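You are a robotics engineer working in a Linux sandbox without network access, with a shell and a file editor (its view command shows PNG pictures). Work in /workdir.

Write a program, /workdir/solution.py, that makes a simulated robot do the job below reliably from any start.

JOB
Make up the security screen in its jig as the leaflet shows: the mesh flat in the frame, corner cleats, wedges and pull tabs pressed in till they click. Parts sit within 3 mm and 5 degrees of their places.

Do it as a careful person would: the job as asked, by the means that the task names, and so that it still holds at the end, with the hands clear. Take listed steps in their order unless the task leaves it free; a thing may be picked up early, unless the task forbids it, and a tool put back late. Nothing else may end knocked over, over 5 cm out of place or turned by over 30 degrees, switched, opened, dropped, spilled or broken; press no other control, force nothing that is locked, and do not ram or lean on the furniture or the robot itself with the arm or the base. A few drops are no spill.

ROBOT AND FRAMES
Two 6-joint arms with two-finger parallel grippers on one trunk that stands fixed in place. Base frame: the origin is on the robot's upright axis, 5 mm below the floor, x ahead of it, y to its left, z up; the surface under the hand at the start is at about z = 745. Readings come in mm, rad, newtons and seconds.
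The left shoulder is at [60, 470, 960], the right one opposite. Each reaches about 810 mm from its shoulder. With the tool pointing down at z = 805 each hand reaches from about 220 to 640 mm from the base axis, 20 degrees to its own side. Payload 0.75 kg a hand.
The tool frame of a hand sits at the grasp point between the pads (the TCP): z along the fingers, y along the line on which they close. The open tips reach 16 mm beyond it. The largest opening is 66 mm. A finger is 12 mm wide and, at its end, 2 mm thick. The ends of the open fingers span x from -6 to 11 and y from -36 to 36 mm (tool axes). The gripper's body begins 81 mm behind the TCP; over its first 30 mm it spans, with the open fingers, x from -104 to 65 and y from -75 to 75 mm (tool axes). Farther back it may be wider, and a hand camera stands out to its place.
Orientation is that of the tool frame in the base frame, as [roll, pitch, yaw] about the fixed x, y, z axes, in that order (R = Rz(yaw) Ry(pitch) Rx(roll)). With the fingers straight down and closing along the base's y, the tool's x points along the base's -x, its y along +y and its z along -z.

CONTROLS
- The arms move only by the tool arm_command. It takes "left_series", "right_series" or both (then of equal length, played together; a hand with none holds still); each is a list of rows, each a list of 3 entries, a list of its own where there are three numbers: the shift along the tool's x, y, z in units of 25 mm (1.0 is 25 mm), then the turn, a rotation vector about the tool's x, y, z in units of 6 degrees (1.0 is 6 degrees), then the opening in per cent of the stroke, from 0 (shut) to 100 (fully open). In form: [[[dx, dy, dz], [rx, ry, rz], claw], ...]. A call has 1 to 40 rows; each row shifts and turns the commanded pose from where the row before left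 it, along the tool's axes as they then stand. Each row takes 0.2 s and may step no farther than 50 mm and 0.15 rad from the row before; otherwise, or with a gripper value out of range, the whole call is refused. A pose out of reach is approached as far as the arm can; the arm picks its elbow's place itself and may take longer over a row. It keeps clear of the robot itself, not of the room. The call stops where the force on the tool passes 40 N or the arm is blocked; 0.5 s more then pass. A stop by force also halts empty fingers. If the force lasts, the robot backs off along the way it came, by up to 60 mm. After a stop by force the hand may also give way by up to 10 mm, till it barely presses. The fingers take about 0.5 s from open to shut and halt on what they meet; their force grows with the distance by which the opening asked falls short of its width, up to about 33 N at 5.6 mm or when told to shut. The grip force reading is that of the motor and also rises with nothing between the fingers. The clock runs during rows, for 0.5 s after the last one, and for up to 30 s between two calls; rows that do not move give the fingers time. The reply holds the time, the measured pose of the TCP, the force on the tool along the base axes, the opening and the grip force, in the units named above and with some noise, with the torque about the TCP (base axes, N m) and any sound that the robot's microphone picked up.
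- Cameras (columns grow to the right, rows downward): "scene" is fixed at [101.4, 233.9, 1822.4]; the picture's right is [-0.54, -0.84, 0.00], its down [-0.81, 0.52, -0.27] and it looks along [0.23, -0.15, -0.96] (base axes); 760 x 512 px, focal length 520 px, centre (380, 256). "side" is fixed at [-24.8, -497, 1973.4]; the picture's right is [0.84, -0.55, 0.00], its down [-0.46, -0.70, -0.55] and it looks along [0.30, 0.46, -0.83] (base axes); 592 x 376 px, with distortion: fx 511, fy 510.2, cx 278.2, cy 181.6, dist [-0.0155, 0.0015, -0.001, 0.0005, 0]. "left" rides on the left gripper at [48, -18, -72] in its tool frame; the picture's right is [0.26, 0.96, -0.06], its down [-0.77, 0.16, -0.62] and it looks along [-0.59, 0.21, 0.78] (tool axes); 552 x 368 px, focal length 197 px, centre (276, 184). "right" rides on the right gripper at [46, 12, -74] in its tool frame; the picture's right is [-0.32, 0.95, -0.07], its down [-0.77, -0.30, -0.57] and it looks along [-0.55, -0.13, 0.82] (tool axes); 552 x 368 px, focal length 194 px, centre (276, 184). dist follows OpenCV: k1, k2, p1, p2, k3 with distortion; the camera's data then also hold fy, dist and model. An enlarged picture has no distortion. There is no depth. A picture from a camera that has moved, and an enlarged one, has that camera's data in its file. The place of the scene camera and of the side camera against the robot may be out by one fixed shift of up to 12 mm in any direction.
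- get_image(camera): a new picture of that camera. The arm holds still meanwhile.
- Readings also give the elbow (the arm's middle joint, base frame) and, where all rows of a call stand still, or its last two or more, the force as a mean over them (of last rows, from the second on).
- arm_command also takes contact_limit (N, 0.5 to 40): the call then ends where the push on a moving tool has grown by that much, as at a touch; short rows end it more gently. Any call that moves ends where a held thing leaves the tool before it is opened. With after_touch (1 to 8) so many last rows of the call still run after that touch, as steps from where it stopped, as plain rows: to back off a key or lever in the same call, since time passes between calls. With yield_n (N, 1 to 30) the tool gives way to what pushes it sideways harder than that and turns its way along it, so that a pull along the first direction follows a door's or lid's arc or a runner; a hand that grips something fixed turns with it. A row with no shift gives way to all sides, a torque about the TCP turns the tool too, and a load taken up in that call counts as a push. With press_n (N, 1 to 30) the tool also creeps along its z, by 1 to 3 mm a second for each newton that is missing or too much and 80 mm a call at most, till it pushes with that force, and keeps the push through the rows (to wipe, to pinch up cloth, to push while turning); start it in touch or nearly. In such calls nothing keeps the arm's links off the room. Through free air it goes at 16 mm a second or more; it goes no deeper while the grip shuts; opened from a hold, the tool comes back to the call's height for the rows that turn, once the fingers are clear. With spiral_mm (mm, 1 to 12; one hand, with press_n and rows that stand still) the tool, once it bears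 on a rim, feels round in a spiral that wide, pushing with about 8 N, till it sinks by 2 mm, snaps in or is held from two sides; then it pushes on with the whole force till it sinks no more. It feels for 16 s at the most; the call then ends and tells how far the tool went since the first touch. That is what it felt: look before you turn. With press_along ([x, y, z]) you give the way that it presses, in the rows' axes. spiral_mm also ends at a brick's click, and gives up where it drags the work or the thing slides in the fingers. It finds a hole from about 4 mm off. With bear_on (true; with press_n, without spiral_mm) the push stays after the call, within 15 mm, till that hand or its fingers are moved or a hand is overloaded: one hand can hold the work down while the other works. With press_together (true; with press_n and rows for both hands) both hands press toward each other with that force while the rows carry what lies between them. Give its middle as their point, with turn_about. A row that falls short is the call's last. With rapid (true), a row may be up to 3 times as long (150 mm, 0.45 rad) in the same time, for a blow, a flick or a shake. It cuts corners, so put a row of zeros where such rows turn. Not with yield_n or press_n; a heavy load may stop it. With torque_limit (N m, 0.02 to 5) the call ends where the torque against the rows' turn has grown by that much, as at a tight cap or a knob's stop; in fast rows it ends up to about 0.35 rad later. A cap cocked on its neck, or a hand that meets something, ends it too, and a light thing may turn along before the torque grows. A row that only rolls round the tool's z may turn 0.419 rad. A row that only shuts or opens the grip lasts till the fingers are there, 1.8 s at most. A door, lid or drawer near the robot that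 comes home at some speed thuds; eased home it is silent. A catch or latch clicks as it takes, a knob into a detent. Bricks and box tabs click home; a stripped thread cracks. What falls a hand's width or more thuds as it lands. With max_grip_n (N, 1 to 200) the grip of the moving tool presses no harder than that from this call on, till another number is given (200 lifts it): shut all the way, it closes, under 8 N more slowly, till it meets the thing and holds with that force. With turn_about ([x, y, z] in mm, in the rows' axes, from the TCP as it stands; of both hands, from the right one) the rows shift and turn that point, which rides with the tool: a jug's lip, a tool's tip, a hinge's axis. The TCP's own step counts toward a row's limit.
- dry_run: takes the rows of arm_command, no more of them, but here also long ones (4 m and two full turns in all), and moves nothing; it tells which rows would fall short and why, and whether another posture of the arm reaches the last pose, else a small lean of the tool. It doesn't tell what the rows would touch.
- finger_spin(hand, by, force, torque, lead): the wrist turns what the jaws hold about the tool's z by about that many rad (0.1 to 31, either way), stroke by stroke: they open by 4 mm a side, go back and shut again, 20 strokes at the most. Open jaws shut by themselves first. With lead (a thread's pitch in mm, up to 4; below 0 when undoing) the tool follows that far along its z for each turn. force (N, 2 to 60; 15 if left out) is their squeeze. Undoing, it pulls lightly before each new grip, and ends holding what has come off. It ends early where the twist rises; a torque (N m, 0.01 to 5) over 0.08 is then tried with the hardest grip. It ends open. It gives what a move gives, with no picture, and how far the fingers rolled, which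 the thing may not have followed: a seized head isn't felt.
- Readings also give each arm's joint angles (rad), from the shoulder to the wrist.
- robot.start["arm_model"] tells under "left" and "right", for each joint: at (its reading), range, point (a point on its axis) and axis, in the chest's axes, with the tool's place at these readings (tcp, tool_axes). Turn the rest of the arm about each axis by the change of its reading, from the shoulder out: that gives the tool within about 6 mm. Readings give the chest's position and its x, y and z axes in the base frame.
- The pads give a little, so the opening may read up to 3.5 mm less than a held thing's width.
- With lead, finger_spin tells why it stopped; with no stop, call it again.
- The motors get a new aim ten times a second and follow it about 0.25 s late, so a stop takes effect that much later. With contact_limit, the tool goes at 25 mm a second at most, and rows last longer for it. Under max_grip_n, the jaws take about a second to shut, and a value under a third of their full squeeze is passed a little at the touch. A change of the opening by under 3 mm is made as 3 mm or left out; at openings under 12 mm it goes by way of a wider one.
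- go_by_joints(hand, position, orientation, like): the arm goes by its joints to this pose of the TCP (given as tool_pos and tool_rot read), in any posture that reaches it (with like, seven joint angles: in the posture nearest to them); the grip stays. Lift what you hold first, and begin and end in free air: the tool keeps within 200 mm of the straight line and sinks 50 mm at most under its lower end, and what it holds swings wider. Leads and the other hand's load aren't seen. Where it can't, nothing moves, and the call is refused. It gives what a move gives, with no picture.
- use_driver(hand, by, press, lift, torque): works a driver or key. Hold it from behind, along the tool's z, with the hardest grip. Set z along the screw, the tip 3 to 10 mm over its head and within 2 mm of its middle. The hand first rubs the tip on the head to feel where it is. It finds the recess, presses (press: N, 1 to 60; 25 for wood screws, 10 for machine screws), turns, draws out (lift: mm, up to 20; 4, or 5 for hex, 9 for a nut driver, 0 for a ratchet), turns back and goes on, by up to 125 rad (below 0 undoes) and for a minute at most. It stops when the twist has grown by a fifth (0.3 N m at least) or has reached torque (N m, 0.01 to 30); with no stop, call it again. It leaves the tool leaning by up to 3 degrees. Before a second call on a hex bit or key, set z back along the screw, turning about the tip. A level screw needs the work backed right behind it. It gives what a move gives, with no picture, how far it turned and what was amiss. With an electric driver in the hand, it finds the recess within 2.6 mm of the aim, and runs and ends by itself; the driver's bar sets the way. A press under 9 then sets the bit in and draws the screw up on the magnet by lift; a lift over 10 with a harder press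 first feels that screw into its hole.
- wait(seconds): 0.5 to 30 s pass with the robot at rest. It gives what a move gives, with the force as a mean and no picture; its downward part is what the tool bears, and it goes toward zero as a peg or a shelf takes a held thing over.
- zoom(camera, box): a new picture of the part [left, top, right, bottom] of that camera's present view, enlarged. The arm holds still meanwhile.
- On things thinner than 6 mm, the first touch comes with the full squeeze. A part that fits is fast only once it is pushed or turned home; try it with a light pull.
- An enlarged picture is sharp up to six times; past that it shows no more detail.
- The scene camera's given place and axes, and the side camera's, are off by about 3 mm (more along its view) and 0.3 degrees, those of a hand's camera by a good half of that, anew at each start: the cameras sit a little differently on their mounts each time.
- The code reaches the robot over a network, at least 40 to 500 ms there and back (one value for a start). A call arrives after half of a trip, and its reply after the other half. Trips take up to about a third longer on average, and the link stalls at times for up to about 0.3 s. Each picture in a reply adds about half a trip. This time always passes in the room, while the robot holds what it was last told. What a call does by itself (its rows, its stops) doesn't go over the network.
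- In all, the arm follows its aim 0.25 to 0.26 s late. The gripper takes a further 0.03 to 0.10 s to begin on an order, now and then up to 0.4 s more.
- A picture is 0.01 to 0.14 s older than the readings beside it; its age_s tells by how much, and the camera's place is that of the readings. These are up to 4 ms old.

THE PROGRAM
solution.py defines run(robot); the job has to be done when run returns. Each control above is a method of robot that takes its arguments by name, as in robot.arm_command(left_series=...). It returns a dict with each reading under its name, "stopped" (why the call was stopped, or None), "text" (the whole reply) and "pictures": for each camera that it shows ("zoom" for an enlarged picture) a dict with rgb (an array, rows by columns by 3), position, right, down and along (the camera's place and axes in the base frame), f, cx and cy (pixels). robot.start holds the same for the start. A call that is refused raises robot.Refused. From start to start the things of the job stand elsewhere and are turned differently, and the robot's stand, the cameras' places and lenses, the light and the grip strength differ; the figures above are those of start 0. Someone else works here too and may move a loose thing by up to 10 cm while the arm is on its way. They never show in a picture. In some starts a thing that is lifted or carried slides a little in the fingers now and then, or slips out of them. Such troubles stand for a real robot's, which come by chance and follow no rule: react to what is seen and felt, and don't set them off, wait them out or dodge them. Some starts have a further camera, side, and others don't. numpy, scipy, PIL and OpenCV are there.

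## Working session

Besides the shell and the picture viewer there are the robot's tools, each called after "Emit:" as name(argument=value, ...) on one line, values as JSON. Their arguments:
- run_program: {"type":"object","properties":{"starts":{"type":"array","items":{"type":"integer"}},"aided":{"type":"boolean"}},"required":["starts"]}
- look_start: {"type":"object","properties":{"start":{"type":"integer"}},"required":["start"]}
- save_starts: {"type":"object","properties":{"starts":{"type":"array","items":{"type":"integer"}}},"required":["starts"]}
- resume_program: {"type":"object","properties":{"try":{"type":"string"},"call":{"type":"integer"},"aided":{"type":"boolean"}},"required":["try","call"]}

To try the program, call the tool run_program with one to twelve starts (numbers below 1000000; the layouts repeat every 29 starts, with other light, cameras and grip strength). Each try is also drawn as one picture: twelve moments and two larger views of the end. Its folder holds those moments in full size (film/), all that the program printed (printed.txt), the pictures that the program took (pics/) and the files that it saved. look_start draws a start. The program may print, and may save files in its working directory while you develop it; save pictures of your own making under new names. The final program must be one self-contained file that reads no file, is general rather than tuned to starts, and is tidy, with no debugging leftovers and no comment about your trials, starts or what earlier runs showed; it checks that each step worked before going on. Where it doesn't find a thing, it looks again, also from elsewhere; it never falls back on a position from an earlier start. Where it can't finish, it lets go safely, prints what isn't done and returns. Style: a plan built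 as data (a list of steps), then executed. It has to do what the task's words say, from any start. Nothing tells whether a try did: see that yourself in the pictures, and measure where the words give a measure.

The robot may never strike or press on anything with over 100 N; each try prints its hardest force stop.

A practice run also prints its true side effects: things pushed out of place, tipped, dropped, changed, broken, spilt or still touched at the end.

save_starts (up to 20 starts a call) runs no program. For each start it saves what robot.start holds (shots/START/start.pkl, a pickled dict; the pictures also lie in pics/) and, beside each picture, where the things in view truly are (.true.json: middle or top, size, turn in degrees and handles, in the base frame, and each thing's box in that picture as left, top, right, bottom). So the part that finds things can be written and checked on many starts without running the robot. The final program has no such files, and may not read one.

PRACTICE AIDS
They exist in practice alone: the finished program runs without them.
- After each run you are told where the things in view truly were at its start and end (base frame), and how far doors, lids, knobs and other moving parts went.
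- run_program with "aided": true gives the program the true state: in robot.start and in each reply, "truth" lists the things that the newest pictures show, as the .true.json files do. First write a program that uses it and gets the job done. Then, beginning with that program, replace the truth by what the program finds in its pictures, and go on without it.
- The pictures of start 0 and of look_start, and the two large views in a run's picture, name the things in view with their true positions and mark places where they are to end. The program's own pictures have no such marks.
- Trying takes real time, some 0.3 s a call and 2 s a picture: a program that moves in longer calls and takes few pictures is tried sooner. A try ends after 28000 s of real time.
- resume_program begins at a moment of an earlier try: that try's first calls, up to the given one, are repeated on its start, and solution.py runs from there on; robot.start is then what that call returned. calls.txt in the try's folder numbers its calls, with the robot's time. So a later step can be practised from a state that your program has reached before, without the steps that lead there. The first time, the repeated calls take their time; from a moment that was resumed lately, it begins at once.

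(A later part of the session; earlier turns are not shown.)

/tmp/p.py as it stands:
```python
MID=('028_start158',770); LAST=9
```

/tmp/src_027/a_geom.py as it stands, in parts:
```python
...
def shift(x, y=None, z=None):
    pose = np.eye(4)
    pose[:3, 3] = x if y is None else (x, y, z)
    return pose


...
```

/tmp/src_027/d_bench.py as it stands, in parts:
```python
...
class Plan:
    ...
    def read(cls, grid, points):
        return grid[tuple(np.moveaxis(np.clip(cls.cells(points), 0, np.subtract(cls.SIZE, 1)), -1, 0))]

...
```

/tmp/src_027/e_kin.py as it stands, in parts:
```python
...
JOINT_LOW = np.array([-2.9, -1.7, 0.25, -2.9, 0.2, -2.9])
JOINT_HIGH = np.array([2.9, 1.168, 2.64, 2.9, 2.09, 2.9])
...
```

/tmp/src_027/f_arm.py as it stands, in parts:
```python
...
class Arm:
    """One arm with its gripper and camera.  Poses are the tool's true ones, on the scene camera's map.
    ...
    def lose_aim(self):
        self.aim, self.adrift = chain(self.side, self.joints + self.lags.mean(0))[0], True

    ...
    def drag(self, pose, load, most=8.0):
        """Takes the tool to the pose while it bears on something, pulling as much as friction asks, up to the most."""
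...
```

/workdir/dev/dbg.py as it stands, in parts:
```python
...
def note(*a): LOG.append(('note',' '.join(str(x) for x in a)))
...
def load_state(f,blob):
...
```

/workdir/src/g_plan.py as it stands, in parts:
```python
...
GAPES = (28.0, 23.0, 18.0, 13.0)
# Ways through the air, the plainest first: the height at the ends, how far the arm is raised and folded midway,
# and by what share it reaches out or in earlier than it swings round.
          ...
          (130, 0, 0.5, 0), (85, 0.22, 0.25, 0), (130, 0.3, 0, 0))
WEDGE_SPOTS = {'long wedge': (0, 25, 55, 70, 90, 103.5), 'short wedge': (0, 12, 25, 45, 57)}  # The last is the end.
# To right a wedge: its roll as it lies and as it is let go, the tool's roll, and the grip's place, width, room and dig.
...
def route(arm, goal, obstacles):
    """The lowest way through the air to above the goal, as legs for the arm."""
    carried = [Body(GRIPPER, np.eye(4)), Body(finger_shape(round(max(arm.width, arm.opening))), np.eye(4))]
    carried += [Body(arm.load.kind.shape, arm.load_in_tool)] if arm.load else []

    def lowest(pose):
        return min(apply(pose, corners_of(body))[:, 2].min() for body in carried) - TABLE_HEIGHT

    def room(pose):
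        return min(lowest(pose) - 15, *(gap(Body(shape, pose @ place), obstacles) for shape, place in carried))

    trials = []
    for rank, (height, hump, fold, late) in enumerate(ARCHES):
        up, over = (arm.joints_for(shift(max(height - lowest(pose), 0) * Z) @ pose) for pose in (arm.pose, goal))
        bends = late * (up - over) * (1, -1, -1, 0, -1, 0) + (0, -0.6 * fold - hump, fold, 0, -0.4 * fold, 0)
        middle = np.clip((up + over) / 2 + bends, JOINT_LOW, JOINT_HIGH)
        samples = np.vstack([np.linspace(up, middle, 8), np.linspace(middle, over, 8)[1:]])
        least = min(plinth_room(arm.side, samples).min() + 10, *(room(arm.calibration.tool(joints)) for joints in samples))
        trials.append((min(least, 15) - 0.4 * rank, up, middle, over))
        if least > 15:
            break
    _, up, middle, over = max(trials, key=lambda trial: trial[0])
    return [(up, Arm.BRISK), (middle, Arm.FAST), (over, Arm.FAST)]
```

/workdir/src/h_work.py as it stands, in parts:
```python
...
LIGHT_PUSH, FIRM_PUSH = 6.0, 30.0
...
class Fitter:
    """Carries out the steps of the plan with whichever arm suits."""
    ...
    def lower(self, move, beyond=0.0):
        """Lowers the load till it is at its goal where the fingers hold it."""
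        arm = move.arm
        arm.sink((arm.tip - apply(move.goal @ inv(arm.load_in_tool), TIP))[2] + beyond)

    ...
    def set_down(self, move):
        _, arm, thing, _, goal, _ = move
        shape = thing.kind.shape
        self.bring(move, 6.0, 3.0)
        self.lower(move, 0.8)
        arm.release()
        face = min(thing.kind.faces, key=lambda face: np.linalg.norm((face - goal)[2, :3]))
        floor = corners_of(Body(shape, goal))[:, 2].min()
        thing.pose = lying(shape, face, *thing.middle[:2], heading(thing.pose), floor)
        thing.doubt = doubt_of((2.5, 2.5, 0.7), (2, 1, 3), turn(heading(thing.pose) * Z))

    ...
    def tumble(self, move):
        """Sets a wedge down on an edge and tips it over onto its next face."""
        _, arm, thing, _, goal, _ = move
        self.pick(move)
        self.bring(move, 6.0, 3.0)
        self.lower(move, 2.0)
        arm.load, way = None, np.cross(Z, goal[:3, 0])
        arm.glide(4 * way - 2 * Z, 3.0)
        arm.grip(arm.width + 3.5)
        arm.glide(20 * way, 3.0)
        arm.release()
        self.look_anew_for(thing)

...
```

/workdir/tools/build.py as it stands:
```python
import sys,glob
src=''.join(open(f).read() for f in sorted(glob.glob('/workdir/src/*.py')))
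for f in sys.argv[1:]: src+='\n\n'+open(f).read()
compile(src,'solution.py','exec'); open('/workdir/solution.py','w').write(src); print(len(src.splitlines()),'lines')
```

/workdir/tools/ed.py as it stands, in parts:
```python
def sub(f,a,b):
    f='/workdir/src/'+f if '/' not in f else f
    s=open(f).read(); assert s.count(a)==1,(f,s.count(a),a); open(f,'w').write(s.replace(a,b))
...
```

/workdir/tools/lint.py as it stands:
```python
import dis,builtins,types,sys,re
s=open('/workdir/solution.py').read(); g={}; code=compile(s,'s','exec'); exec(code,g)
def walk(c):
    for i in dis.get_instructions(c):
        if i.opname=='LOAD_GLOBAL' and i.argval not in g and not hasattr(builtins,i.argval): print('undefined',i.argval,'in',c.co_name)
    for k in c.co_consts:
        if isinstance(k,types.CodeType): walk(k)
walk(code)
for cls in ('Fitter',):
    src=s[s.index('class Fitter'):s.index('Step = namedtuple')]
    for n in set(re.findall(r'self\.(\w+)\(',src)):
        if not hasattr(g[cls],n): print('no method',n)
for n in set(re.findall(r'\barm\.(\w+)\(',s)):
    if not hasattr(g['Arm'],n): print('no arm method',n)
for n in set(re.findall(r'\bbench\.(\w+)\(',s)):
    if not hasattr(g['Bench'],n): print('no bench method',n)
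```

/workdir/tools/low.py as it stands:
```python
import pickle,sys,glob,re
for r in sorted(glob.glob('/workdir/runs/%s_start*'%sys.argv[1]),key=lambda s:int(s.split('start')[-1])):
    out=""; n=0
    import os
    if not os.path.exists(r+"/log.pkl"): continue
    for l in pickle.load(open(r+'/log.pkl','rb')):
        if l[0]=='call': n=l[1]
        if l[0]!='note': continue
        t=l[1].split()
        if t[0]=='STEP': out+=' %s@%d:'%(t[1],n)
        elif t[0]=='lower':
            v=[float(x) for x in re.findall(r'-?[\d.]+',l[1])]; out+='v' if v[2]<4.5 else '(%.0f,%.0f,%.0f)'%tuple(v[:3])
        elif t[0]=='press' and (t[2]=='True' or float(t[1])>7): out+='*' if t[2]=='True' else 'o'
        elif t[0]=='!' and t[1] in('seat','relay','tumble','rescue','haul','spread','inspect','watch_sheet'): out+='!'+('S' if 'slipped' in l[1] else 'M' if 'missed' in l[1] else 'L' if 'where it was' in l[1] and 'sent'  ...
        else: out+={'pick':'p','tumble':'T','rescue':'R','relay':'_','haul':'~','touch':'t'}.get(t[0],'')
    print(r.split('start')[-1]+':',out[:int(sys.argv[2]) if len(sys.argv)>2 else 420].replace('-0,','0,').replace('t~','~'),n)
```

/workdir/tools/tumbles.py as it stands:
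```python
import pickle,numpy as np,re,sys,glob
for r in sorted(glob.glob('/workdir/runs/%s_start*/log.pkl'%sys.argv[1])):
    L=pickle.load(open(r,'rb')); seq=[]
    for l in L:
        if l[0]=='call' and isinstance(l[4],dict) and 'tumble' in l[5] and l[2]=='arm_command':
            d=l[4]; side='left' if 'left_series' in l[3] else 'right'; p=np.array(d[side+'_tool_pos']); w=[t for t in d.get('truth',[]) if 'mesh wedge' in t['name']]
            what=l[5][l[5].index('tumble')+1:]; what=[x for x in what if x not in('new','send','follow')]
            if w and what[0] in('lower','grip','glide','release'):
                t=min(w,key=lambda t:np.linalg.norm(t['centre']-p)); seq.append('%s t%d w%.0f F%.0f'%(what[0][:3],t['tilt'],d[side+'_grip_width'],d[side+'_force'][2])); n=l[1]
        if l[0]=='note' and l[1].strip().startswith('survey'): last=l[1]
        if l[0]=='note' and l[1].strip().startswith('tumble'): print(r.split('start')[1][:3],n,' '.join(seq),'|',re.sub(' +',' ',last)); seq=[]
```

```bash
cd /workdir && python3 - <<'E'
s=open('src/g_plan.py').read()
i=s.index("# Ways through the air, the plainest"); j=s.index("WEDGE_SPOTS =")
s=s[:i]+'''# Ways through the air, the plainest first: the height at the ends, and how far the arm is raised and folded midway.
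ARCHES = ((55, 0, 0), (85, 0, 0), (55, 0.15, 0), (130, 0, 0), (55, 0, 0.25), (85, 0, 0.25), (130, 0, 0.25),
          (85, 0.22, 0), (55, 0, 0.5), (85, 0, 0.5), (130, 0, 0.5), (85, 0.22, 0.25), (130, 0.3, 0))
'''+s[j:]
s=s.replace("(height, hump, fold, late) in","(height, hump, fold) in")
i=s.index("        bends = late"); j=s.index("        samples = np.vstack")
s=s[:i]+"        middle = np.clip((up + over) / 2 + (0, -0.6 * fold - hump, fold, 0, -0.4 * fold, 0), JOINT_LOW, JOINT_HIGH)\n"+s[j:]
open('src/g_plan.py','w').write(s)
E
cat > dev/mid.py <<'E'
def init(f,robot):
    n=0
    for l in pickle.load(open('/workdir/runs/%s/log.pkl'%MID[0],'rb')):
        if l[0]=='start': robot.start={**robot.start,'pictures':{k:{**p,'rgb':cv2.imdecode(p['rgb'],1)} for k,p in l[1]['pictures'].items()}}; first={**l[1],'pictures':robot.start['pictures']}
        if l[0]=='call': n=l[1]
        if l[0]=='state' and n<=MID[1]: blob=l[1]
    now,robot.start=robot.start,first; _init(f,robot)
    load_state(f,blob); f.skip=sum(t.seated for t in f.bench.things); robot.n=MID[1]; f.parked=set(); f.calibrated=set(f.arms)
    for a in f.arms: a.note(now); a.lose_aim()
Fitter.__init__=init
E
python3 tools/build.py dev/dbg.py dev/mid.py /tmp/p.py dev/rec.py
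```

```text
2472 lines
```

Emit:
resume_program(try="028_start158", call=770, aided=true)

```text
start 158: the program ran to its end; ended at 1636 s after 165 calls; force stops 0; side effects: none; picture: runs/030_start158/film.png
truly, at the start (base frame, mm): long frame bar middle [511.0, 313.0, 750.0], turned -89.0 degrees; short frame bar middle [617.0, 254.0, 750.0], turned -69.0 degrees; long frame bar middle [438.0, 332.0, 750.0], turned -86.0 degrees; short frame bar middle [381.0, 292.0, 750.0], turned -84.0 degrees; steel mesh sheet middle [601.0, -311.0, 768.0], turned -70.0 degrees; corner cleat middle [309.0, 463.0, 751.0], turned 97.0 degrees; long mesh wedge middle [461.0, -313.0, 760.0], turned -86.0 degrees; corner cleat middle [623.0, -141.0, 751.0], turned -43.0 degrees; short mesh wedge middle [354.0, -170.0, 751.0], turned -70.0 degrees; pull tab middle [299.0, -177.0, 750.0], turned -80.0 degrees; corner cleat middle [306.0, 224.0, 751.0], turned 109.0 degrees; long mesh wedge middle [418.0, -316.0, 760.0], turned -86.0 degrees; corner cleat middle [293.0, 100.0, 751.0], turned 171.0 degrees; short mesh wedge middle [293.0, -328.0, 751.0], turned -93.0 degrees; pull tab middle [324.0, -16.0, 750.0], turned -135.0 degrees; wedge board middle [396.0, -317.0, 751.0], turned -86.0 degrees
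truly, at the end (base frame, mm): long frame bar middle [425.0, 6.0, 762.0], turned -86.0 degrees; short frame bar middle [506.0, -95.0, 762.0], turned 4.0 degrees; long frame bar middle [574.0, 17.0, 762.0], turned 94.0 degrees; short frame bar middle [493.0, 117.0, 762.0], turned -176.0 degrees; steel mesh sheet middle [499.0, 11.0, 768.0], turned -86.0 degrees; corner cleat middle [438.0, -93.0, 770.0], turned -86.0 degrees; long mesh wedge middle [329.0, 130.0, 749.0], turned -110.0 degrees; corner cleat middle [574.0, -84.0, 770.0], turned 4.0 degrees; short mesh wedge middle [354.0, -170.0, 751.0], turned -70.0 degrees; pull tab middle [299.0, -177.0, 750.0], turned -80.0 degrees; corner cleat middle [425.0, 106.0, 770.0], turned -176.0 degrees; long mesh wedge middle [567.0, 16.0, 770.0], turned 94.0 degrees; corner cleat middle [561.0, 115.0, 770.0], turned 94.0 degrees; short mesh wedge middle [293.0, -328.0, 751.0], turned -93.0 degrees; pull tab middle [324.0, -16.0, 750.0], turned -135.0 degrees; pull handle box middle [394.0, -943.0, 756.0], turned -88.0 degrees
The screen is made up.
```

```bash
cd /workdir && python3 tools/tumbles.py 030; python3 tools/low.py 030
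```

```text
158 814 low t130 w5 F5 low t129 w5 F4 low t129 w5 F6 gli t129 w5 F-1 gri t149 w8 F2 gli t90 w8 F-3 rel t90 w21 F0 rel t90 w21 F-4 |  survey lw1.9[318 126 749]/48 lw?1.9[456 21 776]/84
158 876 low t56 w7 F5 gli t56 w7 F5 gri t49 w11 F-0 gli t49 w11 F4 rel t49 w21 F1 rel t49 w21 F-4 |  survey lw1.9[318 126 749]/48 lw1.8[473 219 749]/49
158:  9@0:!L!LpvTtvR!pvTpv* 935
```

```bash
cd /workdir && python3 - <<'E'
exec(open('tools/ed.py').read())
sub('src/h_work.py','''        self.lower(move, 2.0)
        arm.load, way = None, np.cross(Z, goal[:3, 0])
        arm.glide(4 * way - 2 * Z, 3.0)
''','''        self.lower(move, 0.8)
        arm.load, way = None, np.cross(Z, goal[:3, 0])
        arm.drag(shift(4 * way) @ arm.pose, 1.5 * LIGHT_PUSH)
''')
sub('src/h_work.py',"arm.glide(20 * way, 3.0)","arm.glide(18 * way, 3.0)")
E
cat >> /tmp/p.py <<'E'
_g=Arm.glide; CNT=[0]
def glide(a,step,pace=5.0):
    if pace==3.0 and CNT[0]<4: CNT[0]+=1; step=-step/2
    return _g(a,step,pace)
Arm.glide=glide
E
python3 tools/build.py dev/dbg.py dev/mid.py /tmp/p.py dev/rec.py
```

```text
2477 lines
```

Emit:
resume_program(try="028_start158", call=770, aided=true)

```text
start 158: the program ran to its end; ended at 1866 s after 324 calls; force stops 0; side effects: none; picture: runs/031_start158/film.png
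truly, at the start (base frame, mm): long frame bar middle [511.0, 313.0, 750.0], turned -89.0 degrees; short frame bar middle [617.0, 254.0, 750.0], turned -69.0 degrees; long frame bar middle [438.0, 332.0, 750.0], turned -86.0 degrees; short frame bar middle [381.0, 292.0, 750.0], turned -84.0 degrees; steel mesh sheet middle [601.0, -311.0, 768.0], turned -70.0 degrees; corner cleat middle [309.0, 463.0, 751.0], turned 97.0 degrees; long mesh wedge middle [461.0, -313.0, 760.0], turned -86.0 degrees; corner cleat middle [623.0, -141.0, 751.0], turned -43.0 degrees; short mesh wedge middle [354.0, -170.0, 751.0], turned -70.0 degrees; pull tab middle [299.0, -177.0, 750.0], turned -80.0 degrees; corner cleat middle [306.0, 224.0, 751.0], turned 109.0 degrees; long mesh wedge middle [418.0, -316.0, 760.0], turned -86.0 degrees; corner cleat middle [293.0, 100.0, 751.0], turned 171.0 degrees; short mesh wedge middle [293.0, -328.0, 751.0], turned -93.0 degrees; pull tab middle [324.0, -16.0, 750.0], turned -135.0 degrees; wedge board middle [396.0, -317.0, 751.0], turned -86.0 degrees
truly, at the end (base frame, mm): long frame bar middle [425.0, 6.0, 762.0], turned -86.0 degrees; short frame bar middle [507.0, -95.0, 762.0], turned 4.0 degrees; long frame bar middle [574.0, 16.0, 762.0], turned 94.0 degrees; short frame bar middle [493.0, 117.0, 762.0], turned -176.0 degrees; steel mesh sheet middle [500.0, 11.0, 768.0], turned -86.0 degrees; corner cleat middle [438.0, -93.0, 770.0], turned -86.0 degrees; long mesh wedge middle [567.0, 16.0, 770.0], turned -86.0 degrees; corner cleat middle [574.0, -84.0, 770.0], turned 4.0 degrees; short mesh wedge middle [354.0, -170.0, 751.0], turned -70.0 degrees; pull tab middle [299.0, -177.0, 750.0], turned -80.0 degrees; corner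 cleat middle [425.0, 106.0, 770.0], turned -176.0 degrees; long mesh wedge middle [531.0, 243.0, 749.0], turned 0.0 degrees; corner cleat middle [561.0, 115.0, 770.0], turned 94.0 degrees; short mesh wedge middle [293.0, -328.0, 751.0], turned -93.0 degrees; pull tab middle [324.0, -16.0, 750.0], turned -135.0 degrees; pull handle box middle [394.0, -943.0, 756.0], turned -88.0 degrees
The screen is made up.
```

```bash
cd /workdir && python3 tools/tumbles.py 031; python3 tools/low.py 031
```

```text
158 816 low t130 w5 F3 low t130 w5 F5 low t130 w5 F5 gri t150 w8 F2 gli t180 w8 F3 rel t180 w20 F5 rel t180 w21 F-4 |  survey lw1.9[318 126 749]/48 lw?1.5[443 27 778]/179
158 876 low t131 w5 F6 low t131 w5 F6 low t130 w5 F9 gri t128 w10 F11 gli t131 w8 F3 rel t180 w21 F4 rel t180 w21 F-5 |  survey lw1.9[318 126 749]/48 lw1.8[507 191 750]/179
158 908 low t131 w5 F4 low t131 w5 F7 low t131 w5 F9 gri t128 w10 F12 gli t131 w8 F4 rel t180 w21 F2 rel t180 w21 F-5 |  survey lw1.9[318 126 749]/48 lw1.8[505 191 750]/179
158 945 low t131 w5 F4 low t131 w5 F4 low t131 w5 F7 gri t127 w10 F13 gli t131 w8 F4 rel t180 w21 F2 rel t180 w21 F-5 |  survey lw1.9[318 126 749]/48 lw1.8[509 191 750]/179
158 976 low t131 w5 F6 low t131 w5 F6 low t131 w5 F9 gri t129 w10 F12 gli t90 w8 F-5 rel t90 w21 F-2 rel t90 w21 F-5 |  survey lw1.9[318 126 749]/48 lw1.8[506 213 750]/90
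158 1006 low t57 w7 F3 low t57 w7 F6 low t57 w7 F6 gri t49 w15 F9 gli t49 w15 F-3 rel t49 w23 F-2 rel t49 w23 F-4 |  survey lw1.9[318 126 749]/48 lw1.8[519 237 750]
158:  9@0:!L!LpvTtvRpvTpvTpvTpvTpvT!pv_pv* 1094
```

```bash
cd /workdir && python3 tools/build.py && python3 tools/lint.py; grep -c -i 'truth' solution.py; rm -rf /tmp/src_032 && cp -r src /tmp/src_032; for r in runs/01[0-9]_* runs/02[0-3]_*; do rm -rf $r/pics $r/film; done; df -h /workdir | tail -1
```

```text
2335 lines
0
/dev/vda        252G   21G   61G  26% /
```

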